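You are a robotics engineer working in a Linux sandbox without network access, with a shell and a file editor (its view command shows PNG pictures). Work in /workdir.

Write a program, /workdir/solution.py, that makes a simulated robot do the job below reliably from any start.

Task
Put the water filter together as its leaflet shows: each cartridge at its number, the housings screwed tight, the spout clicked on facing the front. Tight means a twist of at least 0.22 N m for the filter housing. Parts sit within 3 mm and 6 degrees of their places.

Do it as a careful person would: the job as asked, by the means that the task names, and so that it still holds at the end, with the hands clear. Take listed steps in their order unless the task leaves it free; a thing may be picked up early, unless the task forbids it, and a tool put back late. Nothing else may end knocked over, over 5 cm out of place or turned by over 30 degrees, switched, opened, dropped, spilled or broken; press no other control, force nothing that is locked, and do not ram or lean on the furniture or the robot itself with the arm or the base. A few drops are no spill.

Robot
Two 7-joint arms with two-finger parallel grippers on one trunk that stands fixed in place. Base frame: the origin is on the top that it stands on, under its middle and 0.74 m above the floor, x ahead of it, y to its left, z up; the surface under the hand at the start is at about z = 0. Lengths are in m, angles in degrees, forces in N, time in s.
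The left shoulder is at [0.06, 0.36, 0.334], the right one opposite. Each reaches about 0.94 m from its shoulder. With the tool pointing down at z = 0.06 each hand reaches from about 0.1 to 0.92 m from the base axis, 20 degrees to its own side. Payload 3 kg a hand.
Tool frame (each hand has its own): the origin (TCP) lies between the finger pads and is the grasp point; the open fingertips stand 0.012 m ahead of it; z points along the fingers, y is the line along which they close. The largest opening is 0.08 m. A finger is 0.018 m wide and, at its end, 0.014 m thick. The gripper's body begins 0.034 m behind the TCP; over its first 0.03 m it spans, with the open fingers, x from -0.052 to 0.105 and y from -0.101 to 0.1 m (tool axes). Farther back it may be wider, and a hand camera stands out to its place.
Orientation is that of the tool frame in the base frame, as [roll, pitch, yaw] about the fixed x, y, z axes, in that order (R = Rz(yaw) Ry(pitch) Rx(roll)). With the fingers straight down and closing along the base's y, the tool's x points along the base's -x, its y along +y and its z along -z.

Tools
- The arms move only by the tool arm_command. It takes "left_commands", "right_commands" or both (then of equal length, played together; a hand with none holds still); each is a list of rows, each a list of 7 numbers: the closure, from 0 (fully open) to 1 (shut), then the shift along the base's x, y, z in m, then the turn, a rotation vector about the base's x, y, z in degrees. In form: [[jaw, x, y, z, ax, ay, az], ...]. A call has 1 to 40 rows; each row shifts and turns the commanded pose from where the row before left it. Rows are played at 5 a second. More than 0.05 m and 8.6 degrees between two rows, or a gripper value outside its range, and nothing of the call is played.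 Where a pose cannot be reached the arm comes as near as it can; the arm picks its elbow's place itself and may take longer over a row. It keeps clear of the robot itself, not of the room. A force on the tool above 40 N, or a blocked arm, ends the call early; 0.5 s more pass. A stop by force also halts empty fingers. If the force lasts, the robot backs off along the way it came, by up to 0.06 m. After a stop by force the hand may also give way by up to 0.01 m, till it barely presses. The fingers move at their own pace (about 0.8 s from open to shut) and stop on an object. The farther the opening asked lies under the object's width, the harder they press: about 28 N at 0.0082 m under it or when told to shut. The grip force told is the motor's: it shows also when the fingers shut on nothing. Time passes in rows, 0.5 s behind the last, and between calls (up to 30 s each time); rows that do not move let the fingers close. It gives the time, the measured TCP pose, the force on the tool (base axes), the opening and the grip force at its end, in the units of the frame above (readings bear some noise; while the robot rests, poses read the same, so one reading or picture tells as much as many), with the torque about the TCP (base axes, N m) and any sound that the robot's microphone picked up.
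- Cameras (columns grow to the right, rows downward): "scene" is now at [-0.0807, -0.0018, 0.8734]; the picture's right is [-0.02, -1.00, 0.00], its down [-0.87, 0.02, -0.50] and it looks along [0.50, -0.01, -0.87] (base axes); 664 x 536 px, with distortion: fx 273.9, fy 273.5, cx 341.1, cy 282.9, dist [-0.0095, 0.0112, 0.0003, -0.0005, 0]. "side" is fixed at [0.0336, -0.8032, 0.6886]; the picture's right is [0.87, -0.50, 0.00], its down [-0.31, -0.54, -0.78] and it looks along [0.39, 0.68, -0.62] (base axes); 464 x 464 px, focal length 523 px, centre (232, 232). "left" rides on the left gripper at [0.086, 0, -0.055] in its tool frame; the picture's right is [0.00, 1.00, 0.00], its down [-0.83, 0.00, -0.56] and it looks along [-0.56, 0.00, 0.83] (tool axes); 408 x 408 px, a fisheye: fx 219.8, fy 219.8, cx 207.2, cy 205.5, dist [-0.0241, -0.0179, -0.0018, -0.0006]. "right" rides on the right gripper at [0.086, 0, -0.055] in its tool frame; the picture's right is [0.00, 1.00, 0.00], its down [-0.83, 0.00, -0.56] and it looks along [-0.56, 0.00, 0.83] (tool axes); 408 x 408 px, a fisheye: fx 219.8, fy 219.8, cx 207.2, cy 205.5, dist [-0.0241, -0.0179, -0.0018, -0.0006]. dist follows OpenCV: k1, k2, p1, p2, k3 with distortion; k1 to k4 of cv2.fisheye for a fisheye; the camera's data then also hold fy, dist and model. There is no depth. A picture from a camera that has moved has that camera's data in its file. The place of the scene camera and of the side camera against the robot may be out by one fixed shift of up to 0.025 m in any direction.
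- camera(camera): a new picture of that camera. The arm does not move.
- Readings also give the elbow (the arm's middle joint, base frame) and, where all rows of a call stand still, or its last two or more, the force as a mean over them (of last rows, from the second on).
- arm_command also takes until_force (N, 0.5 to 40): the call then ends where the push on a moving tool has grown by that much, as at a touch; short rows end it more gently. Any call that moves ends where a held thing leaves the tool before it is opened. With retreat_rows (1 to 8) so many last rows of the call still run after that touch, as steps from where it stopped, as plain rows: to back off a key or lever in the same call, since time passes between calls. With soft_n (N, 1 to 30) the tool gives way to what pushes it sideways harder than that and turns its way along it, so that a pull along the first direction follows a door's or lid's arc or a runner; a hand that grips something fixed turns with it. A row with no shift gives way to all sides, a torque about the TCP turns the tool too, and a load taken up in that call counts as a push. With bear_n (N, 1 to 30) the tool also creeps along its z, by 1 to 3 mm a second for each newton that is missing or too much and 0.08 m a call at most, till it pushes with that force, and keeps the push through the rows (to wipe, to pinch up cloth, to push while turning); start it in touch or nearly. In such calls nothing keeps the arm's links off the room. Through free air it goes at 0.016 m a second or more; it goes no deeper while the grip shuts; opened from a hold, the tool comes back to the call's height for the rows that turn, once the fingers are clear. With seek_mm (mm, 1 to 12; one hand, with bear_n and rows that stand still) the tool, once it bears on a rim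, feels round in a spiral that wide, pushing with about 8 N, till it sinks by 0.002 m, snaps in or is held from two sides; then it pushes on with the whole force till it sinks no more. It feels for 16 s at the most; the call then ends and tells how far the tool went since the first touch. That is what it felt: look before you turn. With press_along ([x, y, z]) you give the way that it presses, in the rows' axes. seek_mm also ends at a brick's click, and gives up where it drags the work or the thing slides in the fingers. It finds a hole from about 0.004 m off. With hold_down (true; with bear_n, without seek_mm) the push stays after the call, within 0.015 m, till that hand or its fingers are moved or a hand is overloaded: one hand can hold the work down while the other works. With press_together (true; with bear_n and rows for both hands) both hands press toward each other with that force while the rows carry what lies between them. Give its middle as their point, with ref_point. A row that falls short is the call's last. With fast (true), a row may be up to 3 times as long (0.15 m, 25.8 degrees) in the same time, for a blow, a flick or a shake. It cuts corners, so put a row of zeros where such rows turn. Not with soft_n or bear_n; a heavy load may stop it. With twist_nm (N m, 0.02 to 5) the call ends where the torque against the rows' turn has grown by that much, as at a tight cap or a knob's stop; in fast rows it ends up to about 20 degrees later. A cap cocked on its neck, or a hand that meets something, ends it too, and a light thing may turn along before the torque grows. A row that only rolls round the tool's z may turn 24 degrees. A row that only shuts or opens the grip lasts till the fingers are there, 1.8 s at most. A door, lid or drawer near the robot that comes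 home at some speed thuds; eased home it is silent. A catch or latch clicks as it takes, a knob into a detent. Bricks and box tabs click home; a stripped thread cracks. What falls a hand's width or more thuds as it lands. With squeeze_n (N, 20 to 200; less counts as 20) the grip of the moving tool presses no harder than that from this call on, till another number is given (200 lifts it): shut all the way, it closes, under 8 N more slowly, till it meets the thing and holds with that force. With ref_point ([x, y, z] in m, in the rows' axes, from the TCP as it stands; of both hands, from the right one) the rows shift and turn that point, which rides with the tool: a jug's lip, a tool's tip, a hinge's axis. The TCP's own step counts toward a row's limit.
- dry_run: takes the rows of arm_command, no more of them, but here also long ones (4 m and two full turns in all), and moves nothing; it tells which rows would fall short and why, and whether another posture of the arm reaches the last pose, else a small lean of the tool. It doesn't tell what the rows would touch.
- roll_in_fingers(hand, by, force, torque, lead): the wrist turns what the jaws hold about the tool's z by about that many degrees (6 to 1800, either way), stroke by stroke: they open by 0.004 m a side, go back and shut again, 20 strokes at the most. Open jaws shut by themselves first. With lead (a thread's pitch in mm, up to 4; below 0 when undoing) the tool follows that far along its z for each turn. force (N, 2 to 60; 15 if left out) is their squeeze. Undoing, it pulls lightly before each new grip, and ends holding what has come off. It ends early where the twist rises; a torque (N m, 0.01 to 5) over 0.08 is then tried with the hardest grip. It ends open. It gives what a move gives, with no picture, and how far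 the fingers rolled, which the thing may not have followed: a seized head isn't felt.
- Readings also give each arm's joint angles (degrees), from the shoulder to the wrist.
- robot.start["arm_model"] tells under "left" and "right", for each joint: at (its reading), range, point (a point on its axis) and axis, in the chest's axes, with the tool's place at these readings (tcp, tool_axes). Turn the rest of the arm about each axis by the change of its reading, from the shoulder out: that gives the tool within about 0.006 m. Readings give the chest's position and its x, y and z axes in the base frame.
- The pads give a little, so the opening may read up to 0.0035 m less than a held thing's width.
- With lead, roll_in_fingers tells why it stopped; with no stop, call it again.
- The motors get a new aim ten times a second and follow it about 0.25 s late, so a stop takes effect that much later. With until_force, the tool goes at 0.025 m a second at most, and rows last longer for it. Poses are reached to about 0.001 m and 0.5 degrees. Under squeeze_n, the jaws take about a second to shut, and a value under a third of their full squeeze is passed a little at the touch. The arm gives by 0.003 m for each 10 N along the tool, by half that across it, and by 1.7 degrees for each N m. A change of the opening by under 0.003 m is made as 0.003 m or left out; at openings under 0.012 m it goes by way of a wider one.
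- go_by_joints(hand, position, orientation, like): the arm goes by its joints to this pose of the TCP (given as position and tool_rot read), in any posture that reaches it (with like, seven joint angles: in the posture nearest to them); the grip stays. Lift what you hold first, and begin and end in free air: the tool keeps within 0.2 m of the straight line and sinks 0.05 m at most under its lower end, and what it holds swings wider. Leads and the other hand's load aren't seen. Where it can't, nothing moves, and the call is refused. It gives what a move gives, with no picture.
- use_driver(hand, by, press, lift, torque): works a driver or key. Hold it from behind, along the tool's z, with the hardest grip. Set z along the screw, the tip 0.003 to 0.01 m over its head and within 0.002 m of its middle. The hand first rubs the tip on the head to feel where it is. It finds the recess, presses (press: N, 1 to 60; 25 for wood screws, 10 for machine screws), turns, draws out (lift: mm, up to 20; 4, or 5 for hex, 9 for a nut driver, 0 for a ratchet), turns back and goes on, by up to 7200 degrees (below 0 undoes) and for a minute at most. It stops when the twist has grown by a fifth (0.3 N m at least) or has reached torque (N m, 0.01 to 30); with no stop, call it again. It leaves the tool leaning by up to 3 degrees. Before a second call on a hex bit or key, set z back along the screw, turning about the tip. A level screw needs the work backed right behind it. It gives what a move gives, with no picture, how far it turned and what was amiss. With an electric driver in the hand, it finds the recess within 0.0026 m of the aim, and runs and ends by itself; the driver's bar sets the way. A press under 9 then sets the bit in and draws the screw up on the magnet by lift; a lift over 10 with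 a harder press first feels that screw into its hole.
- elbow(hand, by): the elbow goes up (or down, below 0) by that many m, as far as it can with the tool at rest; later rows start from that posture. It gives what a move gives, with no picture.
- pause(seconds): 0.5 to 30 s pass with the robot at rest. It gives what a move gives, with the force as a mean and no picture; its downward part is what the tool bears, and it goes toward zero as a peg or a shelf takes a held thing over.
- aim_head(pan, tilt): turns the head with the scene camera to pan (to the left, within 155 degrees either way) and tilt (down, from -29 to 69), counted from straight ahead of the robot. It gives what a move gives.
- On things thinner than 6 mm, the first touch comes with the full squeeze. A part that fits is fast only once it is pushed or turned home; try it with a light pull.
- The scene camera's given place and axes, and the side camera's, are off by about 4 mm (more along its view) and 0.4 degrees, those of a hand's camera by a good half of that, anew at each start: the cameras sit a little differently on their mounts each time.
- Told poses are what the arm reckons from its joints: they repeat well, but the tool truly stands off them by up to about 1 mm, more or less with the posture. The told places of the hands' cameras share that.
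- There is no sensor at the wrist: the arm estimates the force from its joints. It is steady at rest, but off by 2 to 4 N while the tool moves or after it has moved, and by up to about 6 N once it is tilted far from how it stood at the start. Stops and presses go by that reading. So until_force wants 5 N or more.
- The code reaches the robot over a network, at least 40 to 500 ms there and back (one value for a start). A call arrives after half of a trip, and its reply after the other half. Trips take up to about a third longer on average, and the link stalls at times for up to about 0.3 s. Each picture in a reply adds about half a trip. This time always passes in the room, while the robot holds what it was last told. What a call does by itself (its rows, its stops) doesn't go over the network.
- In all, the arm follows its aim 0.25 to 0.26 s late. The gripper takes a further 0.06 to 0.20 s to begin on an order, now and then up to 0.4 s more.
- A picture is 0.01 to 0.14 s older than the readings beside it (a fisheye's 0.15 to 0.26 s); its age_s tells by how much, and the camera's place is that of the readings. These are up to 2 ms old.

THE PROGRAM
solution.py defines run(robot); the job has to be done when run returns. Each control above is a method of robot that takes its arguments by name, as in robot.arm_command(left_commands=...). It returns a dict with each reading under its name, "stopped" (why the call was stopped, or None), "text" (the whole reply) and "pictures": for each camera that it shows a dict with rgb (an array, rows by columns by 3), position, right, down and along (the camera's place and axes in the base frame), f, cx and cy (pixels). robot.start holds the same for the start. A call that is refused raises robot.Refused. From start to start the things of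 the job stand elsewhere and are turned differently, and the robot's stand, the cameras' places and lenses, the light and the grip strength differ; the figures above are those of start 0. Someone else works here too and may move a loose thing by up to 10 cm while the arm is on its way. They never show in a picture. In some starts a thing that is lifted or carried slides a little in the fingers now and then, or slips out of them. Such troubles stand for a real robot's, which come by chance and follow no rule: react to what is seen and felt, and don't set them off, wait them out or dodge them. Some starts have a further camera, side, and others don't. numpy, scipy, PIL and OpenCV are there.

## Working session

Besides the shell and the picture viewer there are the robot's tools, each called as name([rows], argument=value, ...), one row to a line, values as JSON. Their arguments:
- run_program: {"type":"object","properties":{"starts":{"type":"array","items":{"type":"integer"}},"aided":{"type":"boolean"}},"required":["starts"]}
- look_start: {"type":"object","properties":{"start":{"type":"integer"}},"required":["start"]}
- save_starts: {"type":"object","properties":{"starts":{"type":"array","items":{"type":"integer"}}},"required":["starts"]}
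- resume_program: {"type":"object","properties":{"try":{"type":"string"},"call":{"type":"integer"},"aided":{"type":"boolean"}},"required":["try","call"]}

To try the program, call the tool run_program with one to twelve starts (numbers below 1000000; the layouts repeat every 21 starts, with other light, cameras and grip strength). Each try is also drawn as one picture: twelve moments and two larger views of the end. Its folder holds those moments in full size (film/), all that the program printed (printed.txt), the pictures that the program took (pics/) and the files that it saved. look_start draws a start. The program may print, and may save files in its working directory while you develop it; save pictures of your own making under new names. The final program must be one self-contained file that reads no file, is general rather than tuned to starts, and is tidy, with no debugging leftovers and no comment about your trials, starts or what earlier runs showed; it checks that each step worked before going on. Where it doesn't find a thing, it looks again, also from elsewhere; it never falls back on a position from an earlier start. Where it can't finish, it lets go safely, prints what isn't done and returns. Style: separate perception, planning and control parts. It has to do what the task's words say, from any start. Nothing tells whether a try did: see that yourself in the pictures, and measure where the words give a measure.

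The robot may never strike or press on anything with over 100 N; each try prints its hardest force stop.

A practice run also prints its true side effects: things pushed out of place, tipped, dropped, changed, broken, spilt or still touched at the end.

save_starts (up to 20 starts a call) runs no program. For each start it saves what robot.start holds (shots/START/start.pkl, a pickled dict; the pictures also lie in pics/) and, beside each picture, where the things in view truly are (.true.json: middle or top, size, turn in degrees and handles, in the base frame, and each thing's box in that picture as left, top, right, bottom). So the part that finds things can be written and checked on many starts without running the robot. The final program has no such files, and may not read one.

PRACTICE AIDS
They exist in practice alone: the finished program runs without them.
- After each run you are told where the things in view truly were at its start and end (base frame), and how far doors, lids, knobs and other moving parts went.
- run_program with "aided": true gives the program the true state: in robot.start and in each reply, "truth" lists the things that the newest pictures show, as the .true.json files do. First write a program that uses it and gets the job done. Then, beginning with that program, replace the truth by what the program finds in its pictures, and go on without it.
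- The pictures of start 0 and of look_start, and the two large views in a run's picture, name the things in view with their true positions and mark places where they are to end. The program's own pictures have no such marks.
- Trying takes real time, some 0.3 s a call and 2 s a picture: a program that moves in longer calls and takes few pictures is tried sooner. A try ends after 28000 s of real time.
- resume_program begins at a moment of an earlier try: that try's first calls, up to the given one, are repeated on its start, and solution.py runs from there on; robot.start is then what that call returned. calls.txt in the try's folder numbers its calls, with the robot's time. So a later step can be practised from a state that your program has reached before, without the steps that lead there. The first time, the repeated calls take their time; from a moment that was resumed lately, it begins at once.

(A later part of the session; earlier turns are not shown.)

```bash
cd /workdir; grep -n "def shoving_reaches" -A26 src/e_planning.py; awk '$1>=1465 && $1<=1660' runs/051_start59/log.txt | grep -v "\. #.*\(go_\|cam\)" | grep -v "track_base\|calib" | sed 's/stopped in row.*//; s/{.until_force.: \([0-9]*\)}/uf\1/; s/  */ /g' | cut -c1-170; grep -n "def leaflet_kind" -A14 src/b_things.py; grep -A3 "= find_parts" runs/051_start59/log.txt | tail -4 | cut -c1-150; grep "spout at" runs/051_start59/log.txt | grep -v "= " | tail -22 | head -7 | cut -c1-130
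```

```text
178:def shoving_reaches(part):
179-    """Ways for the shut fingertips to come down beside a part, or behind it on the deck, and to shove it along."""
180-    balls, reaches, backs = np.vstack([HAND_BALLS, finger_balls(0.0)]), [], np.arange(0.12, 0, -0.002)
181-    levels = max(part.floor + 0.004, part.middle[2] - 0.012), DECK + 0.004
182-    quarters, tilts = (0, 90, 180, 270), (0, 12, -12, 25, -25, 38)
183-    choices = itertools.product(quarters, (0, 0.33, -0.33), levels, quarters, tilts)
184-    for side, off_middle, level, yaw, tilt in choices:
185-        course = heading(part.pose[:2, 2]) + side
186-        ahead, across = turn(Z, course)[:3, :2].T
187-        aim = part.middle + across * off_middle * (part.kind.height if side % 180 else part.kind.radius)
188-        tool = shift(*aim[:2], level + pad_drop(tilt, 0)) @ pointing_down(course + yaw, tilt)
189-        gaps = part.distance(carry(tool, balls[:, :3]) - backs[:, None, None] * ahead) - balls[:, 3]
190-        first = np.argmax(gaps.min(1) < 0.004)
191-        if first and gaps[first, :len(HAND_BALLS)].min() > 0.008:
192-            tool = shift(-backs[first - 1] * ahead) @ tool
193-            cost = 4 * abs(tilt) + 200 * abs(off_middle) + yaw % 180
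194-            reaches += [Reach(tool, back_way(tool, LIFT), far * turn(Z, course + slant)[:3, 0], balls,
195-                              cost + 2 * abs(slant), part=part) for far, slant in SHOVES]
196-    return reaches
197-
198-
199-def lookout(hand, side, turn_count=0):
200-    """A tool pose high above the table from which the hand's camera sees much of it; each turn has other ones."""
201-    x, yaw, tilt = ((0.46, 0, 22), (0.36, 25, 5), (0.52, -20, 30), (0.4, 0, 10))[turn_count % 4]
202-    sign = 1 if hand == "left" else -1
203-    return shift(x, sign * side, 0.36) @ pointing_down(sign * yaw, tilt)
204-
1466.3 . #786 arm r 1 x [0. 0. 0. 0. 0. 0.] -> [268.9 -68.1 208.7] [-179.9 0.1 -120.2] F [-1. 0.6 -1.7] Mz -0.12 gap 0.0 34.6 
1468.0 . #787 arm r 6 x [ 0.2 0.3 -29.7 -0. 0.1 0.2] uf9 -> [269.4 -67.2 179.2] [ 180. 0. -119.7] F [ 0.3 1.8 -0.8] Mz 0.08 gap 0.0 35.1 
1471.2 . #788 arm r 13 x [ 0. 0. -25. 0. 0. 0.] uf7 -> [268.7 -67. 159. ] [ 180. 0. -119.7] F [ 0. 1.2 -0.4] Mz -0.11 gap 0.0 34.8 STOP 
1472.4 . #789 arm r 3 x [ 0. 0. 70. 0. 0. 0.] -> [268.5 -67.2 229. ] [-179.9 0.1 -119.7] F [ 0.5 2.4 -1.6] Mz -0.14 gap 0.0 34.8 
1472.4 = gauge -0.0 (0.2s)
1472.4 > complete spout
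1472.4 = next_pick <right [416. -31.1 51.5] tilt 25 yaw -102 cost 570 q [ 16. -12. 23. 157. 56. 24. 91.]> (1.5s)
1472.4 > pick_up <right [416. -31.1 51.5] tilt 25 yaw -102 cost 570 q [ 16. -12. 23. 157. 56. 24. 91.]>
1475.2 . #790 arm r 1 x [0. 0. 0. 0. 0. 0.] -> [268.6 -67. 228.8] [-179.9 0. -119.7] F [ 0.6 2.3 -1.6] Mz -0.11 gap 37.8 0.0 
1478.5 = track spout at [409.6 -3.7 31.5] lean 0.0 yaw -75.1 | err [0.6 1.3 0.5] true tilt 0 yaw -73.0 (0.2s)
1481.7 . #794 arm r 11 x [ 9.6 51.9 -109.9 0.1 -0. -3. ] -> [411.6 -47.3 91.6] [-179.9 -25. 75.1] F [ 0.3 0.6 -1.2] Mz -0.02 gap 37.8 0.1 
1481.7 = track spout at [410.9 -2.4 31.5] lean 0.0 yaw -73.8 | err [1.9 2.6 0.5] true tilt 0 yaw -73.0 (0.2s)
1484.4 . #796 arm r 9 x [ 5.6 19.3 -40.1 -0. -0.1 1.1] uf9 -> [416.5 -28.4 50.7] [-179.9 -25. 76.1] F [0.5 1.6 0. ] Mz 0.0 gap 37.8 0.0 
1485.1 . #797 arm r 1 x [ 0.6 0.3 0.7 -0. -0.1 0.1] uf12 -> [417.5 -28.7 52. ] [-179.9 -25. 76. ] F [ 1.1 1.6 -0.1] Mz -0.08 gap 37.8 0.1 
1486.5 . #798 arm r 1 x [0. 0. 0. 0. 0. 0.] {'squeeze_n': 40} -> [417.5 -28.7 51.7] [-179.9 -25. 76. ] F [1.1 1.7 0. ] Mz -0.09 gap 21.8 40.4 
1488.4 . #799 arm r 11 x [-14.7 -68.4 150. 0. 0. 0. ] -> [408.3 -71.1 145.9] [180. -25. 76.1] F [-1. 1.7 -0.6] Mz -0.13 gap 0.0 0.1 STOP 
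1488.4 spout: the right hand was stopped: 
1488.4 > recover 
1489.7 . #800 arm r 4 x [ -7.8 -31.7 70. 0. 0. 0. ] -> [ 400. -103.5 216.6] [180. -24.9 76.1] F [ 0. 2.3 -1.9] Mz -0.3 gap 0.0 0.1 
1489.7 > survey 
1513.5 = find_parts 
1513.5 = next_pick <right [407.2 -63.1 15.4] tilt 0 yaw 49 cost 1251 q [ 21. 1. 19. 145. -1. 33. -8.]> (4.3s)
1541.3 = track spout at [474.6 -85.5 9.6] lean 94.0 yaw -132.2 | err [ 9.6 7.5 -25.4] true tilt 95 yaw -39.0 (0.1s)
1544.1 . #819 arm r 9 x [ 2.5 -1.8 -99.6 -0.1 -0.2 -1.6] -> [410. -64.6 65.7] [-179.8 0. -132.6] F [ 0.4 1.1 -1.3] Mz 0.01 gap 0.0 0.0 
1547.2 . #820 arm r 13 x [ -0.6 -0.4 -50.3 0.1 0.1 -0.1] uf9 -> [409.9 -64.5 14.9] [-179.9 0. -132.6] F [ 0.1 1.5 -0.8] Mz -0.14 gap 0.0 0.1 
1552.0 . #821 arm r 21 x [ 19.5 -56.7 0. 0. 0. 0. ] uf15 -> [ 428.4 -121.6 14.6] [-179.9 0. -132.6] F [ 0.7 1.6 -1.6] Mz -0.01 gap 0.0 0.0 
1555.1 . #822 arm r 13 x [ 0. -0. 150. 0. 0. 0.] -> [ 428.3 -121.6 164.6] [-179.8 0. -132.6] F [ 0. 1.9 -2.7] Mz -0.23 gap 0.0 0.1 
1555.1 > survey 
1580.8 = find_parts 
1580.8 = next_pick <right [419.2 -95.1 17. ] tilt -12 yaw 66 cost 1807 q [ 3. -8. 33. 158. 30. 21. -57.]> (4.4s)
1608.1 = track spout at [485. -93.8 9.6] lean 94.0 yaw -114.3 | err [ 4. 17.2 -27.4] true tilt 95 yaw -25.0 (0.1s)
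1610.7 . #844 arm r 9 x [ 7.9 19.4 -99.9 0. 0. -1.3] -> [ 414.7 -104.8 66.6] [ 179.9 11.8 -114.6] F [ 0.7 1.1 -1.7] Mz 0.01 gap 0.0 0.1 
1613.9 . #845 arm r 13 x [ 3.7 9.5 -49.6 0.1 -0.2 -0.2] uf9 -> [418.5 -95.1 17.7] [ 179.9 11.9 -115. ] F [ 0.4 0.8 -0.7] Mz -0.03 gap 0.0 0.1 
1618.7 . #846 arm r 21 x [ 35.6 -48.3 0. 0. 0. 0. ] uf15 -> [ 454.5 -143.6 18.1] [ 179.9 11.9 -115. ] F [-0.1 2.2 -1.8] Mz -0.15 gap 0.0 0.0 
1621.8 . #847 arm r 13 x [-12.7 -29.2 150. 0. 0. 0. ] -> [ 440.7 -172.6 167.1] [-180. 12. -115.] F [ 1.2 1. -2.2] Mz -0.18 gap 0.0 0.1 
1621.8 > survey 
1646.6 = find_parts 
1646.6 = next_pick <right [ 443. -127.7 18.1] tilt -25 yaw 96 cost 2377 q [ -11. -4. 29. 152. 48. 37. -119.]> (4.3s)
140:def leaflet_kind():
141-    """Its origin is the middle of its lower edge; the printed face looks along -x."""
142-    def on_face(across, up):
143-        return grid((0,), across, 0) + up * LEAFLET_AXES[:, 2]
144-
145-    solids = [Block((0, -0.21, 0), (0.012, 0.21, 0.297), LEAFLET_AXES), Block((0.12, -0.21, 0), (0.195, 0.21, 0.25))]
146-    corners = np.vstack([on_face((0.21,), 0.12), on_face((0.21, -0.21), 0), on_face((-0.21,), 0.12)])
147-    across = np.linspace(-0.195, 0.195, 9)
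148-    colours = [("white", np.vstack([on_face(across, up) for up in (0.01, 0.04, 0.08)]), 1),
149-               ("white", grid((-0.02,), across, 0), -0.6), ("white", grid((0.0, 0.02), (-0.235, 0.235), 0), -0.4)]
150-    return Kind("leaflet", 0.22, 0.265, solids, [border(corners, "white", 0.015, closed=False, inset=0.01)], colours,
151-                bounds=((0, -0.21, 0), (0.195, 0.21, 0.265)), symmetric=False)
152-
153-
154-def rest_kind():
2209.8    = find_parts 
          base at [268.3   6.7  30. ] lean 0.0 yaw -0.1 | err [-0.7 -0.3  0. ] true tilt 0 yaw 0.0
          leaflet at [487.2 108.3 132.5] lean 0.0 yaw -3.8 | err [-96.8   7.3  -0.5] true tilt 0 yaw -4.0
          rest at [331.2 242.1   9. ] lean 0.0 yaw 3.1 | err [-0.8 -0.9  0. ] true tilt 0 yaw 3.0
          spout at [410.2  -4.2  31.5] lean 0.0 yaw -75.2 | err [1.2 0.8 0.5] true tilt 0 yaw -73.0 (18.2s)
          spout at [411.1  -4.2  31.5] lean 0.0 yaw -74.7 | err [2.1 0.8 0.5] true tilt 0 yaw -73.0 (25.2s)
          spout at [408.9  -5.7  31.5] lean 0.0 yaw -72.1 | err [-0.1 -0.7  0.5] true tilt 0 yaw -73.0 (14.3s)
          spout at [473.  -81.5   9.6] lean 94.0 yaw -130.5 | err [  8.   11.5 -25.4] true tilt 95 yaw -39.0 (20.5s)
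          spout at [485.6 -92.2   9.6] lean 94.0 yaw -113.0 | err [  4.6  18.8 -27.4] true tilt 95 yaw -25.0 (19.5s)
          spout at [499.7 -97.    9.6] lean 94.0 yaw -83.2 | err [ -3.3  20.  -27.4] true tilt 95 yaw 8.0 (17.6s)
          spout at [ 511.5 -106.1    9.6] lean 94.0 yaw 18.1 | err [  8.5  10.9 -27.4] true tilt 95 yaw 8.0 (12.8s)
```

```bash
cd /workdir && ls && wc -l src/* && cat build.sh && ls runs | tail -5
```

```text
__pycache__
build.sh
dev
last.sh
pics
runs
shots
solution.py
src
start0
truth_all.txt
util_truth.py
v
   169 src/a_geometry.py
   250 src/b_things.py
   125 src/c_robot.py
   582 src/d_perception.py
   588 src/e_planning.py
   441 src/f_control.py
   294 src/g_job.py
  2449 total
#!/bin/bash
cd /workdir; cat src/[a-z]_*.py "$@" > solution.py; python -m py_compile solution.py && wc -l solution.py
053_start56
053_start57
053_start58
053_start59
054_start57
```

```bash
cd /workdir && cat src/g_job.py
```

```text
# ======================================================================================
# The job
# ======================================================================================

ATTEMPTS = 10
PUSH = 32
TIGHT, SCREW_PACE, SCREW_OPENING = 0.42, 6, 0.063
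FREE_TURN, MOST_TURN, WIND_UP = 360 * THREAD_LENGTH / THREAD_PITCH - 10, 1500, 35
HEIGHT_TOLERANCE, PLACE_TOLERANCE, TURN_TOLERANCE = 0.0018, 0.003, 6.0


class Assembly:
    """Fills the seats one after the other, in the leaflet's order."""

    def __init__(self, robot):
        self.crew = Crew(robot)
        self.scene, self.planner = self.crew.scene, self.crew.planner
        self.done, self.in_doubt, self.turned = [], True, dict.fromkeys(SEATS, 0.0)

    def carry_out(self):
        for hand in self.crew.hands.values():
            hand.glide(shift(0, 0, max(0.38 - hand.pose[2, 3], 0)) @ hand.pose, BRISK)
        for seat in SEATS:
            self.complete(seat)
            self.done.append(seat)

    def complete(self, seat):
        self.planner.barred.clear()
        for attempt in range(1, ATTEMPTS + 1):
            try:
                if self.in_doubt:
                    self.crew.survey()
                    self.in_doubt = False
                self.bring(seat)
                self.secure(seat)
                return
            except Setback as setback:
                print(f"{seat.name}: {setback}")
                dropped = self.crew.recover(setback)
                self.in_doubt |= dropped or isinstance(setback, Lost) or attempt % 3 == 0
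                if not isinstance(setback, Barred):
                    self.planner.barred.clear()
        raise Setback(f"{seat.name} could not be fitted")

    def bring(self, seat):
        """Gets a part onto its seat, by way of the table where one grip does not serve or a neighbour is in the way."""
        crew = self.crew
        for _ in range(6):
            if seat in self.scene.filled:
                return None
            if not crew.hand.load:
                reach = self.planner.next_pick(seat)
                if not reach.grip:
                    crew.shove(reach)
                    continue
                crew.pick_up(reach)
            if crew.hand.grip.needs_handover and seat.kind is CAP:
                crew.hand_over()
            reach, seated = self.planner.next_place(crew.hand.name, seat)
            if seated:
                return self.insert(seat, reach)
            crew.set_down(reach)
        raise Setback("the part could not be got into a grip that serves")

    def insert(self, seat, reach):
        crew = self.crew
        crew.begin(reach)
        hand, crew.link.sounds = crew.hand, ""
        for clearance in (0.02, 0.0005 if seat.kind is RING else 0.004):
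            view = crew.look()
            crew.check_load(view)
            self.scene.track_base(view, crew.held())
            above = hand.tool_for(shift(0, 0, seat.entry + clearance) @ self.scene.place_of(seat))
            hand.glide(above, STEADY if clearance > 0.01 else 0.005)
        hand.settle(above, hand.load.pose[:3, 3], 0.0005, tries=12)
        if seat.kind is RING:
            crew.drop_ring()
        else:
            self.lower(seat)
            hand.let_go(grip_opening(seat.kind))
        self.scene.filled.append(seat)
        self.turned[seat] = 0.0
        hand.withdraw()

    def lower(self, seat):
        """Lowers the held part until it bears, feeling round where it catches on a rim, and pushes it home."""
        hand = self.crew.hand
        rest = self.scene.place_of(seat)[2, 3] + THREAD_LENGTH * (seat.kind is HOUSING)

        def height():
            return hand.carried.pose[2, 3] - rest

        entered = min(0.012, 0.55 * seat.entry)
        for _ in range(3):
            if height() > max(entered, seat.entry - 0.008):
                hand.feel_down(height() - seat.entry + 0.012, 9)
            if 0.012 < height() < seat.entry - 0.008:
                hand.feel_down(height() - 0.008, 12, 0.005)
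            if height() < entered:
                hand.feel_down(height() + 0.005, 9)
                break
            hand.wait(5, bear_n=12, seek_mm=4, press_along=[0, 0, -1])
        if not hand.grips(seat.kind):
            raise Setback("the part has left the fingers")
        if height() > entered:
            self.scene.fallen.add(seat.kind)
            raise Setback("the part does not go on")
        if seat.kind is not HOUSING and not self.clicked:
            hand.feel_down(height() + 0.012, PUSH - 9)

    @property
    def clicked(self):
        return "snap" in self.crew.link.sounds

    def inspect(self, seat):
        """The part on a seat, with its pose in the seat's frame."""
        crew, middle = self.crew, carry(self.scene.place_of(seat), seat.kind.middle)
        ahead = carry(inverse(crew.hand.pose), middle)
        if length(ahead[:2]) > 0.06 or not 0 < ahead[2] < 0.22:
            tools = [(shift(middle + 0.09 * Z) @ spin @ pointing_down(0), 0) for spin in SPINS]
            crew.begin(self.planner.best_of_both(bare_reaches(tools, FULL_OPENING, 0.05)))
        view = crew.look()
        self.scene.track_base(view)
        part = self.scene.inspect(seat, [view])
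        if not part:
            self.give_up(seat)
        return part

    def secure(self, seat):
        """Checks a part that has been let go on its seat, and works on it until it is home."""
        {RING: self.flatten, HOUSING: self.tighten, SPOUT: self.click_on}.get(seat.kind, self.press)(seat)

    def give_up(self, seat):
        self.scene.filled.remove(seat)
        self.scene.fallen.add(seat.kind)
        raise Lost("the part is not on its seat")

    def flatten(self, seat):
        ring = self.inspect(seat)
        for attempt in range(5):
            down = self.smooth(seat, ring, wipe=ring.lean > 14 and attempt % 3 < 2)
            ring = self.inspect(seat)
            if down and ring.lean < 4.5:
                return
        raise Setback("the ring does not lie flat")

    def smooth(self, seat, ring, wipe):
        """Pushes a cocked ring down with a finger on either side of the neck, one of them over its raised side.

        Where that side is caught on the neck's rim, the finger first wipes it outward. Tells whether both got down.
        """
        crew, place, wide = self.crew, self.scene.place_of(seat), 0.0455
        raised = heading(-(place @ ring.pose)[:2, 2])
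        tools = [(shift(place[:3, 3] + 0.042 * Z) @ pointing_down(raised + 90 + half + off), 4 * abs(off))
                 for half in (0, 180) for off in (0, 15, -15, 30, -30)]
        crew.begin(self.planner.best_of_both(bare_reaches(tools, wide, 0.08)))
        hand, above = crew.hand, crew.reach.tool
        hand.open_to(0.036 if wipe else wide)
        hand.glide(above)
        hand.settle(above)
        if wipe:
            hand.feel_down(0.013, 6)
            hand.play([np.r_[-0.001 * Z, 0, 0, 0]])
            hand.open_to(wide)
        for stroke in range(8):
            depth = hand.pose[2, 3] - place[2, 3] - 0.0185
            if depth < 0.0015:
                break
            twist = step_between(hand.pose, above @ turn(Z, 12 * (-1) ** stroke))[3:] @ hand.pose[:3, 2]
            hand.roll(twist, min(depth, 0.006), 5, until_force=14)
        hand.withdraw()
        return depth < 0.0015

    def gauge(self, seat, push):
        """By how much a part stands too high, felt with the shut fingertips; a high one is first pushed down."""
        crew, top = self.crew, carry(self.scene.place_of(seat), seat.kind.height * Z)
        hover = min(seat.entry, 0.016) + 0.004
        tools = [(shift(top + hover * Z) @ spin @ pointing_down(0) @ shift(0, 0, -PAD_TIP), 0) for spin in SPINS]
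        reach = self.planner.best_of_both(bare_reaches(tools, 0.0, 0.03))
        crew.begin(reach)
        hand = crew.hand
        hand.open_to(0.0)
        hand.glide(reach.tool, 0.005, until_force=9)
        touched = hand.feel_down(hover + 0.005, 7)
        if touched and (push or hand.pose[2, 3] - PAD_TIP - top[2] > HEIGHT_TOLERANCE):
            hand.feel_down(0.03, 33)
        excess = hand.pose[2, 3] - PAD_TIP - top[2]
        hand.withdraw()
        if not touched or excess < -0.0035:
            self.give_up(seat)
        return excess

    def press(self, seat):
        if self.gauge(seat, push=False) > PLACE_TOLERANCE:
            raise Setback("the part does not go home")

    def click_on(self, seat):
        """A spout that has not clicked yet is pushed home if it faces the front, else it is taken off again."""
        spout = self.inspect(seat)
        askew = abs(heading(spout.pose[:2, 0])) > (TURN_TOLERANCE if self.clicked else 0.7 * TURN_TOLERANCE)
        if askew and not self.clicked:
            self.scene.filled.remove(seat)
            self.scene.loose.append(Thing(SPOUT, self.scene.place_of(seat) @ spout.pose))
        if askew:
            raise Setback("the spout does not face the front")
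        if not self.clicked and self.gauge(seat, push=True) > HEIGHT_TOLERANCE:
            raise Setback("the spout does not click on")

    def tighten(self, seat):
        tight = self.screw(seat)
        if self.gauge(seat, push=False) > HEIGHT_TOLERANCE or not tight:
            raise Setback("the housing is not down and tight")

    def screw(self, seat):
        """Screws a housing down stroke by stroke, and tells whether it was left tight.

        The strokes that run free grip it high, well above its neighbours; those that load it grip well below its rim.
        """
        crew = self.crew
        grip_point = carry(seat.pose, (HOUSING.height - 0.02) * Z)
        reach, stroke = self.planner.screwing(carry(self.scene.base.pose, grip_point), SCREW_OPENING)
        crew.begin(reach)
        hand = crew.hand
        hand.open_to(SCREW_OPENING)
        hand.glide(shift(0, 0, 0.045) @ reach.tool)
        self.scene.track_base(crew.look())
        low = frame(carry(self.scene.base.pose, grip_point), reach.tool[:3, :3])
        high = shift(0, 0, 0.01) @ low
        hand.glide(high, 0.005, until_force=9)
        stroke, tight, free = min(stroke, SCREW_PACE * (MOST_ROWS - 1)), False, True
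        for _ in range(int(MOST_TURN / stroke) + 3):
            hand.settle(high if self.turned[seat] < FREE_TURN - SCREW_PACE else low)
            start = hand.pose, hand.joints
            tight = self.turn_housing(seat, stroke)
            free = hand.let_go(SCREW_OPENING)
            if tight or not free:
                break
            hand.settle(frame(high[:3, 3], hand.pose[:3, :3]), tolerance=0.003)
            hand.roll(-hand.rolled_since(*start))
        free &= hand.slip_off()
        hand.withdraw()
        return tight and free

    def turn_housing(self, seat, stroke):
        """One stroke: brisk while the thread runs free, by feel where it should end. Tells whether it got tight."""
        hand, slack, left = self.crew.hand, self.crew.hand.twist, FREE_TURN - self.turned[seat]
        hand.clamp(SQUEEZE)
        if not hand.grips(HOUSING):
            hand.open_to(SCREW_OPENING)
            raise Setback("the fingers missed the housing")
        start, tight = (hand.pose, hand.joints), False
        if left < -FREE_TURN:
            self.set_on_again(seat)
        elif -2 * WIND_UP < left <= SCREW_PACE:
            tight = hand.wind_up(slack, TIGHT, WIND_UP)
            self.turned[seat] = FREE_TURN if tight else self.turned[seat] + hand.rolled_since(*start)
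        else:
            degrees = min(stroke, left) if left > 0 else stroke
            stopped = hand.roll(degrees, THREAD_PITCH * degrees / 360, SCREW_PACE, twist_nm=0.45)
            self.turned[seat] = FREE_TURN if stopped else self.turned[seat] + hand.rolled_since(*start)
        return tight

    def set_on_again(self, seat):
        """Lifts a housing that spins without having caught its thread, and lowers it onto the thread's start."""
        hand = self.crew.hand
        start = hand.pose
        hand.play(hand.steps_to(shift(0, 0, 2 * THREAD_LENGTH) @ start, CREEP), until_force=8)
        hand.feel_down(hand.pose[2, 3] - start[2, 3], 9)
        self.turned[seat] = 0.0

    def finish(self):
        """Puts down whatever is still held and clears the table of both arms."""
        crew = self.crew
        for _ in range(3):
            try:
                if crew.hand.load:
                    crew.set_down(self.planner.next_place(crew.hand.name, None)[0])
                for name in (crew.hand.name,) + HANDS:
                    crew.park(name)
                return
            except Setback as setback:
                print(f"Clearing up: {setback}")
                crew.recover(setback)


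def run(robot):
    assembly = Assembly(robot)
    try:
        assembly.carry_out()
    except Exception as trouble:
        print(f"Stopped: {trouble!r}")
    assembly.finish()
    left = [seat.name for seat in SEATS if seat not in assembly.done]
    print("Not done: " + ", ".join(left) if left else "The water filter is put together.")
```

```bash
cd /workdir && cat src/f_control.py
```

```text
# ======================================================================================
# Control
# ======================================================================================

FULL_OPENING = 0.08
ROW_TURN, ROW_ROLL, MOST_ROWS = 8.0, 20.0, 40
BRISK, STEADY, CREEP = 0.025, 0.012, 0.002
LONGEST_HOP = 75.0
SQUEEZE, RING_SQUEEZE = 40, 20
JOINT_FRICTION = 0.3
ROCKING = (6, 9, 12)


class Link:
    """Passes calls on to the robot and keeps its latest readings."""

    def __init__(self, robot):
        self.robot, self.reading, self.sounds = robot, robot.start, ""

    def call(self, control, **arguments):
        try:
            reply = getattr(self.robot, control)(**arguments)
        except self.robot.Refused as refusal:
            raise Barred(f"{control} was refused: {refusal}") from refusal
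        if "left_position" in reply:
            self.reading = reply
            self.sounds += reply.get("heard") or ""
        return reply


class Hand:
    """One arm with its gripper: the readings and the elementary moves. `load` is what it holds, in the tool's frame."""

    def __init__(self, name, link):
        self.name, self.link, self.arm = name, link, Arm(name, link.reading)
        self.closure = float(np.clip(1 - self.gap / FULL_OPENING, 0, 1))
        self.load = None

    def read(self, quantity):
        return np.array(self.link.reading[f"{self.name}_{quantity}"])

    @property
    def pose(self):
        return frame(self.read("position"), Rotation.from_euler("xyz", self.read("tool_rot"), degrees=True).as_matrix())

    @property
    def joints(self):
        return self.read("joint angles")

    @property
    def gap(self):
        return float(self.read("finger_gap"))

    @property
    def twist(self):
        """The torque that acts on the tool against a clockwise roll."""
        return -self.read("moment") @ self.pose[:3, 2]

    @property
    def carried(self):
        return Thing(self.load.kind, self.pose @ self.load.pose)

    @property
    def grip(self):
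        return Grip(self.load.kind, inverse(self.load.pose))

    def grips(self, kind):
        return 0.5 * grip_width(kind) < self.gap < grip_width(kind) + 0.004

    def body(self):
        """Balls that cover the arm as it stands."""
        middles, radii = self.arm.placed_balls(self.joints, np.zeros((0, 4)))
        gripper = np.vstack([HAND_BALLS, finger_balls(self.gap)])
        return np.vstack([np.c_[middles[0], radii], np.c_[carry(self.pose, gripper[:, :3]), gripper[:, 3]],
                          STAND_BALLS + (*self.arm.shoulder[:2], 0, 0)])

    def rows(self, steps):
        return {f"{self.name}_commands": [[self.closure, *map(float, step)] for step in steps]}

    def play(self, steps, **options):
        """Plays the steps and tells why they were stopped, if they were."""
        for first in range(0, len(steps), MOST_ROWS):
            reply = self.link.call("arm_command", **self.rows(steps[first:first + MOST_ROWS]), **options)
            if reply["stopped"]:
                return reply["stopped"]
        return None

    def steps_to(self, goal, pace):
        step = step_between(self.pose, goal)
        count = int(max(length(step[:3]) / pace, length(step[3:]) / ROW_TURN)) + 1
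        return [step / count] * count

    def can_reach(self, *goals):
        """Whether the robot itself finds the straight ways through these poses open."""
        steps = [step_between(start, goal) for start, goal in zip((self.pose,) + goals, goals)]
        return "every row is in reach" in self.link.call("dry_run", **self.rows(steps))["text"]

    def glide(self, goal, pace=STEADY, **options):
        """A straight move through free air."""
        for _ in range(2):
            stop = self.play(self.steps_to(goal, pace), **options)
            if stop:
                raise Setback(f"the {self.name} hand was stopped: {stop}")
            if length(self.pose[:3, 3] - goal[:3, 3]) < 0.006:
                return
        raise Barred(f"the {self.name} hand fell short")

    def settle(self, goal, point=np.zeros(3), tolerance=0.0008, tries=4):
        """Corrects what is left after a move, until a point of the tool's frame is where it should be."""
        for _ in range(tries):
            step = step_between(self.pose, goal)
            there = length(carry(goal, point) - carry(self.pose, point)) < tolerance and length(step[3:]) < 0.6
            if there or self.play(self.steps_to(stepped(self.pose, 0.8 * step), 2 * CREEP), until_force=12):
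                return

    def feel_down(self, depth, force, pace=CREEP):
        """Creeps down and tells whether the push rose to that force."""
        return bool(self.play(self.steps_to(shift(0, 0, -depth) @ self.pose, pace), until_force=force))

    def roll(self, degrees, sink=0.0, pace=ROW_ROLL, **options):
        """Turns the tool about its own z and tells why that was stopped, if it was."""
        count = int(abs(degrees) / pace) + 1
        return self.play([np.r_[-sink * Z, degrees * self.pose[:3, 2]] / count] * count, **options)

    def wind_up(self, slack, rise, degrees):
        """Rolls on by small steps, and tells whether the twist against it rose by so much above that of free turning.

        `slack` is what the twist read with open fingers; the joints' own friction adds a little to it in turning.
        """
        twists, free = [slack], slack + JOINT_FRICTION / 2
        while degrees > 0:
            step = 1 if twists[-1] > free + rise / 3 else 2
            if self.play([np.r_[0, 0, 0, step * self.pose[:3, 2]]] + [np.zeros(6)] * 2):
                return False
            twists.append(self.twist)
            degrees -= step
            if len(twists) > 6:
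                free = min(np.median(twists[1:-3]), slack + JOINT_FRICTION)
            if np.mean(twists[-2:]) > free + rise:
                return True
        return False

    def rolled_since(self, pose, joints):
        """How far the tool has turned about its own z since it had that pose and posture."""
        by_wrist = self.arm.roll_sense * (self.joints[6] - joints[6])
        return by_wrist + (step_between(pose, self.pose)[3:] @ pose[:3, 2] - by_wrist + 180) % 360 - 180

    def wait(self, rows=1, **options):
        return self.play([np.zeros(6)] * rows, **options)

    def open_to(self, opening):
        self.closure, self.load = float(np.clip(1 - opening / FULL_OPENING, 0, 1)), None
        return self.wait() if abs(self.gap - opening) > 0.001 else None

    def clamp(self, squeeze):
        self.closure = 1.0
        self.wait(squeeze_n=squeeze)

    def let_go(self, opening):
        """Eases the fingers open around a mounted part, and tells whether they came free without being rocked."""
        rows = [[1 - gap / FULL_OPENING] + [0.0] * 6 for gap in (self.gap + 0.0035, self.gap + 0.007, opening)]
        self.closure, self.load = rows[-1][0], None
        reply = self.link.call("arm_command", **{f"{self.name}_commands": rows})
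        caught = reply["stopped"] or self.gap < opening - 0.0011
        for tilt in ROCKING:
            if self.gap < opening - 0.0011:
                self.rock(tilt)
        return not caught

    def slip_off(self):
        """Lifts the open fingers off a mounted part, and tells whether they came free without being rocked."""
        start = self.pose
        for attempt, tilt in enumerate(3 * ROCKING):
            if not self.play(self.steps_to(shift(0, 0, 0.036) @ start, CREEP), until_force=10):
                return attempt == 0
            self.play(self.steps_to(start, CREEP))
            self.rock(tilt)
        return False

    def rock(self, tilt):
        step = np.r_[0, 0, 0, tilt / 4 * self.pose[:3, 1]]
        self.play([step] * 4 + [-step] * 8 + [step] * 4)

    def hop(self, joints, splits=2):
        """A straight move of the joints, in shorter parts where it is long or the robot refuses it."""
        if effort(self.joints, joints) <= LONGEST_HOP:
            goal = self.arm.tool_poses(joints)[0]
            angles = Rotation.from_matrix(goal[:3, :3]).as_euler("xyz", degrees=True)
            try:
                reply = self.link.call("go_by_joints", hand=self.name, position=goal[:3, 3].tolist(),
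                                       orientation=angles.tolist(), like=joints.tolist())
            except Barred:
                if not splits:
                    raise
                splits -= 1
            else:
                if reply["stopped"]:
                    raise Setback(f"the {self.name} arm was stopped: {reply['stopped']}")
                return
        self.hop((self.joints + joints) / 2, splits)
        self.hop(joints, splits)

    def withdraw(self):
        """Rises clear of the table: straight up with a load, else back along the fingers."""
        if self.load:
            way = (CARRYING_HEIGHT - self.carried.floor) * Z
        else:
            way = back_way(self.pose, max(LIFT + PAD_TIP - self.pose[2, 3], 0.07 * (self.pose[2, 3] < 0.16)))
        if way[2] > 0.01:
            self.glide(shift(way) @ self.pose, BRISK)

    def tool_for(self, target):
        """The tool pose that brings the load to the target; a round load keeps its spin."""
        if self.load.kind.symmetric:
            axis, wanted = self.carried.pose[:3, 2], target[:3, 2]
            aligned = turn(unit(np.cross(axis, wanted)), angle_between(axis, wanted)) @ self.carried.pose
            target = frame(target[:3, 3], aligned[:3, :3])
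        return target @ inverse(self.load.pose)


class Crew:
    """Both hands at the table: looking, travelling, picking up and putting down."""

    def __init__(self, robot):
        self.link = Link(robot)
        self.hands = {name: Hand(name, self.link) for name in HANDS}
        self.cameras = {name: Camera(robot.start["pictures"][name]) for name in HANDS}
        self.scene = Scene()
        self.planner = Planner(self.scene, self.hands)
        self.calibrated, self.surveys, self.mishap = set(), 0, None
        self.hand, self.reach = self.hands["left"], None

    def held(self):
        return [hand.carried for hand in self.hands.values() if hand.load]

    def look(self, ignored=()):
        picture = self.link.call("camera", camera=self.hand.name)["pictures"][self.hand.name]
        body = np.vstack([hand.body() for hand in self.hands.values()] + [POST_BALLS, *map(load_balls, ignored)])
        return View(picture, self.cameras[self.hand.name], body, self.scene.things() + self.held())

    def move_arm(self, name, joints):
        hand = self.hands[name]
        if effort(hand.joints, joints) > 3:
            for posture in self.planner.route(name, joints):
                hand.hop(posture)

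    def park(self, name):
        if effort(self.hands[name].joints, self.planner.parking[name]) > 15:
            self.move_arm(name, self.planner.parking[name])

    def travel(self, name, joints):
        """Makes that hand the one at work, with the other out of its way, and brings it to a posture."""
        self.park(OTHER[name])
        self.hand = self.hands[name]
        self.move_arm(name, joints)

    def begin(self, reach):
        """Goes to the start of a reach and makes sure that the arm can go on from there."""
        if not reach:
            raise Setback("there is no way for a hand to get there")
        self.reach = reach
        self.travel(reach.hand, reach.joints)
        if not self.hand.can_reach(reach.tool):
            raise Barred(f"the {reach.hand} arm cannot make its reach")

    def view_from(self, hands, tools):
        """Views from the handiest of some tool poses: one, or none if no arm can get there."""
        reaches = bare_reaches([(tool, 0) for tool in tools], FULL_OPENING, 0.01)
        reach = cheapest(self.planner.best(name, reaches, CAUTIONS[1]) for name in hands)
        if not reach:
            return []
        self.travel(reach.hand, reach.joints)
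        return [self.look(ignored=self.held())]

    def close_views(self, point):
        return [view for tools in close_lookouts(point)
                for view in self.view_from([self.hand.name], tools) or self.view_from(HANDS, tools)]

    def survey(self):
        """Looks over the whole table, from other places each time; closely at a mishap and where a part has strayed."""
        self.surveys += 1
        before, held, mishap, self.mishap = self.scene.loose, [thing.kind for thing in self.held()], self.mishap, None
        views = [] if mishap is None else self.close_views(mishap)
        for side, name in (0.42, "right"), (0.42, "left"), (0.13, "left"), (0.13, "right"):
            views += self.view_from([name], [lookout(name, side, self.surveys - 1)])
            if side < 0.2 and name not in self.calibrated:
                self.scene.find_fixtures(views)
                for tool in base_lookouts(self.scene.base, self.hands[name].arm):
                    views += self.view_from([name], [tool])
                self.scene.calibrate(self.cameras[name], [view for view in views if view.camera is self.cameras[name]])
                self.calibrated.add(name)
        missing = self.scene.find_parts(views, held)
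        doubts = self.scene.strays(before)
        if missing and self.scene.fallen:
            doubts.append(carry(self.scene.base.pose, (*(NECKS + [NIPPLE])[self.surveys % 4], 0)))
        doubts = [point for point in doubts if mishap is None or length((point - mishap)[:2]) > 0.09]
        if doubts:
            self.scene.find_parts(views + self.close_views(doubts[0]), held)

    def follow_part(self, reach):
        """Looks at the part ahead of the hand and corrects the reach for it."""
        view, part, before = self.look(), reach.part, reach.part.pose
        self.scene.track(part, view)
        self.scene.track_neighbours(part.middle, view)
        step = step_between(reach.tool, part.pose @ inverse(before) @ reach.tool)
        if length(step[:3]) > 0.015 or length(step[3:]) > 15:
            self.reach = None
            raise Setback(f"the {part.kind.name} has moved")
        reach.tool = stepped(reach.tool, step)
        if not self.planner.is_clear(reach):
            raise Setback(f"there is no room around the {part.kind.name}")

    def pick_up(self, reach):
        hand, part = self.hands[reach.hand], reach.part
        hand.open_to(grip_opening(part.kind))
        self.begin(reach)
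        self.follow_part(reach)
        hand.glide(shift(back_way(reach.tool, 0.04)) @ reach.tool)
        self.follow_part(reach)
        if part.kind is RING:
            self.straddle_wall(reach.tool)
        else:
            hand.glide(reach.tool, 0.005, until_force=9)
            hand.settle(reach.tool, tolerance=0.001)
        in_hand = inverse(hand.pose) @ part.pose
        hand.clamp(RING_SQUEEZE if part.kind is RING else SQUEEZE)
        if not hand.grips(part.kind):
            hand.open_to(grip_opening(part.kind))
            raise Setback(f"the fingers missed the {part.kind.name}")
        self.scene.loose.remove(part)
        centring = (inverse(reach.grip.tool) - in_hand)[1] @ (*part.kind.middle, 1)
        hand.load = Thing(part.kind, shift(0, centring, 0) @ in_hand)
        hand.glide(shift(reach.way_out) @ hand.pose, 0.016)
        self.check_load(self.look())

    def hand_over(self):
        """Passes the held cap to the other hand."""
        giver, taker = self.hand, self.hands[OTHER[self.hand.name]]
        giving, taking = self.planner.meeting(giver.name)
        self.begin(giving)
        giver.glide(giving.tool)
        self.check_load(self.look())
        taker.open_to(grip_opening(CAP))
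        self.move_arm(taker.name, taking.joints)
        tool = frame(carry(giver.carried.pose @ inverse(taking.target), taking.tool[:3, 3]), taking.tool[:3, :3])
        try:
            taker.glide(tool, 0.005, until_force=9)
            taker.clamp(SQUEEZE)
            if not taker.grips(CAP):
                raise Setback("the fingers missed the cap")
            self.hand, taker.load = taker, Thing(CAP, inverse(taker.pose) @ giver.carried.pose)
        finally:
            spare = self.hands[OTHER[self.hand.name]]
            spare.open_to(grip_opening(CAP))
            spare.glide(spare.pose @ shift(0, 0, -0.12))
        self.check_load(self.look())

    def straddle_wall(self, tool):
        """Brings the fingertips down on both sides of a ring's wall, to just above what the ring lies on."""
        hand, above = self.hand, tool @ shift(0, 0, -0.007)
        hand.glide(above, 0.005, until_force=9)
        hand.settle(above, tolerance=0.0007)
        touched = hand.play(hand.steps_to(tool @ shift(0, 0, 0.005), 0.001), until_force=5)
        short = carry(inverse(hand.pose), tool[:3, 3])[2]
        if short > 0.003:
            raise Setback("the fingers did not get down beside the ring")
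        hand.settle(tool @ shift(0, 0, min(-short - 0.0008, 0.002) if touched else 0.001))

    def shove(self, reach):
        """Shoves a part that no hand can get round into the open, with the shut fingertips."""
        hand = self.hands[reach.hand]
        hand.open_to(0.0)
        self.begin(reach)
        self.follow_part(reach)
        hand.glide(shift(back_way(reach.tool, 0.05)) @ reach.tool)
        hand.glide(reach.tool, 0.004, until_force=9)
        hand.play(hand.steps_to(shift(reach.way_out) @ hand.pose, 0.003), until_force=15)
        hand.glide(shift(reach.way_in) @ hand.pose)
        self.planner.failed.append(reach)
        self.scene.fallen.add(reach.part.kind)
        self.mishap = reach.part.middle + reach.way_out
        self.survey()

    def drop_ring(self):
        """Lets a ring fall around the neck under it. One that clings to the inner finger is stripped off on the rim."""
        hand, ring, start = self.hand, self.hand.load, self.hand.pose
        inward = unit((hand.carried.middle - start[:3, 3]) * (1, 1, 0))
        hand.open_to(0.0095)
        clinging = Thing(RING, shift(0, np.sign(ring.middle[1]) * (hand.gap / 2 - RING_WALL), 0) @ ring.pose)
        for tilt in (6, 10):
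            if not is_in_hand(clinging, hand.pose, self.look()):
                return
            hand.glide(stepped(start, np.r_[-0.004 * inward, tilt * np.cross(Z, inward)]), 0.003)
            hand.feel_down(0.0045, 5, 0.001)
            hand.glide(start, 0.003)

    def check_load(self, view):
        """Makes sure that the part is still held, and finds how it lies in the fingers by now."""
        hand = self.hand
        if not hand.grips(hand.load.kind):
            raise Lost(f"the {hand.load.kind.name} has left the fingers")
        hand.load = find_in_hand(hand.load, hand.pose, view) or hand.load
        if hand.load.kind in self.scene.fallen and is_reversed(hand.carried, [view], []):
            hand.load = hand.load.reversed()
            raise Setback(f"the {hand.load.kind.name} is held the wrong way round")

    def set_down(self, reach):
        """Puts the held part down on the table."""
        self.begin(reach)
        hand, view, kind = self.hand, self.look(), self.hand.load.kind
        self.check_load(view)
        self.scene.track_neighbours(reach.target[:3, 3], view, self.held())
        if nearest_surface(self.scene.things(), carry(reach.target, kind.skin)).min() < 0.005:
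            raise Setback("the free spot has been taken")
        hand.glide(hand.tool_for(shift(0, 0, 0.01) @ reach.target))
        hand.feel_down(0.014, 6)
        if hand.carried.floor > 0.004:
            raise Setback(f"the {kind.name} did not reach the table")
        part = Thing(kind, frame((*hand.carried.pose[:2, 3], reach.target[2, 3]), reach.target[:3, :3]))
        self.scene.loose.append(part)
        self.planner.failed.append(reach)
        hand.open_to(grip_opening(kind))
        hand.withdraw()
        self.scene.track(part, self.look())

    def recover(self, setback):
        """Gets the hand at work into the clear after a setback, and tells whether it has lost its load."""
        hand = self.hand
        if self.reach:
            (self.planner.barred if isinstance(setback, Barred) else self.planner.failed).append(self.reach)
            self.mishap = hand.pose[:3, 3]
        self.reach, loaded = None, bool(hand.load)
        for _ in range(2):
            if hand.load and not hand.grips(hand.load.kind):
                self.scene.fallen.add(hand.load.kind)
                hand.load = None
            with contextlib.suppress(Setback):
                hand.withdraw()
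        return loaded and not hand.load
```

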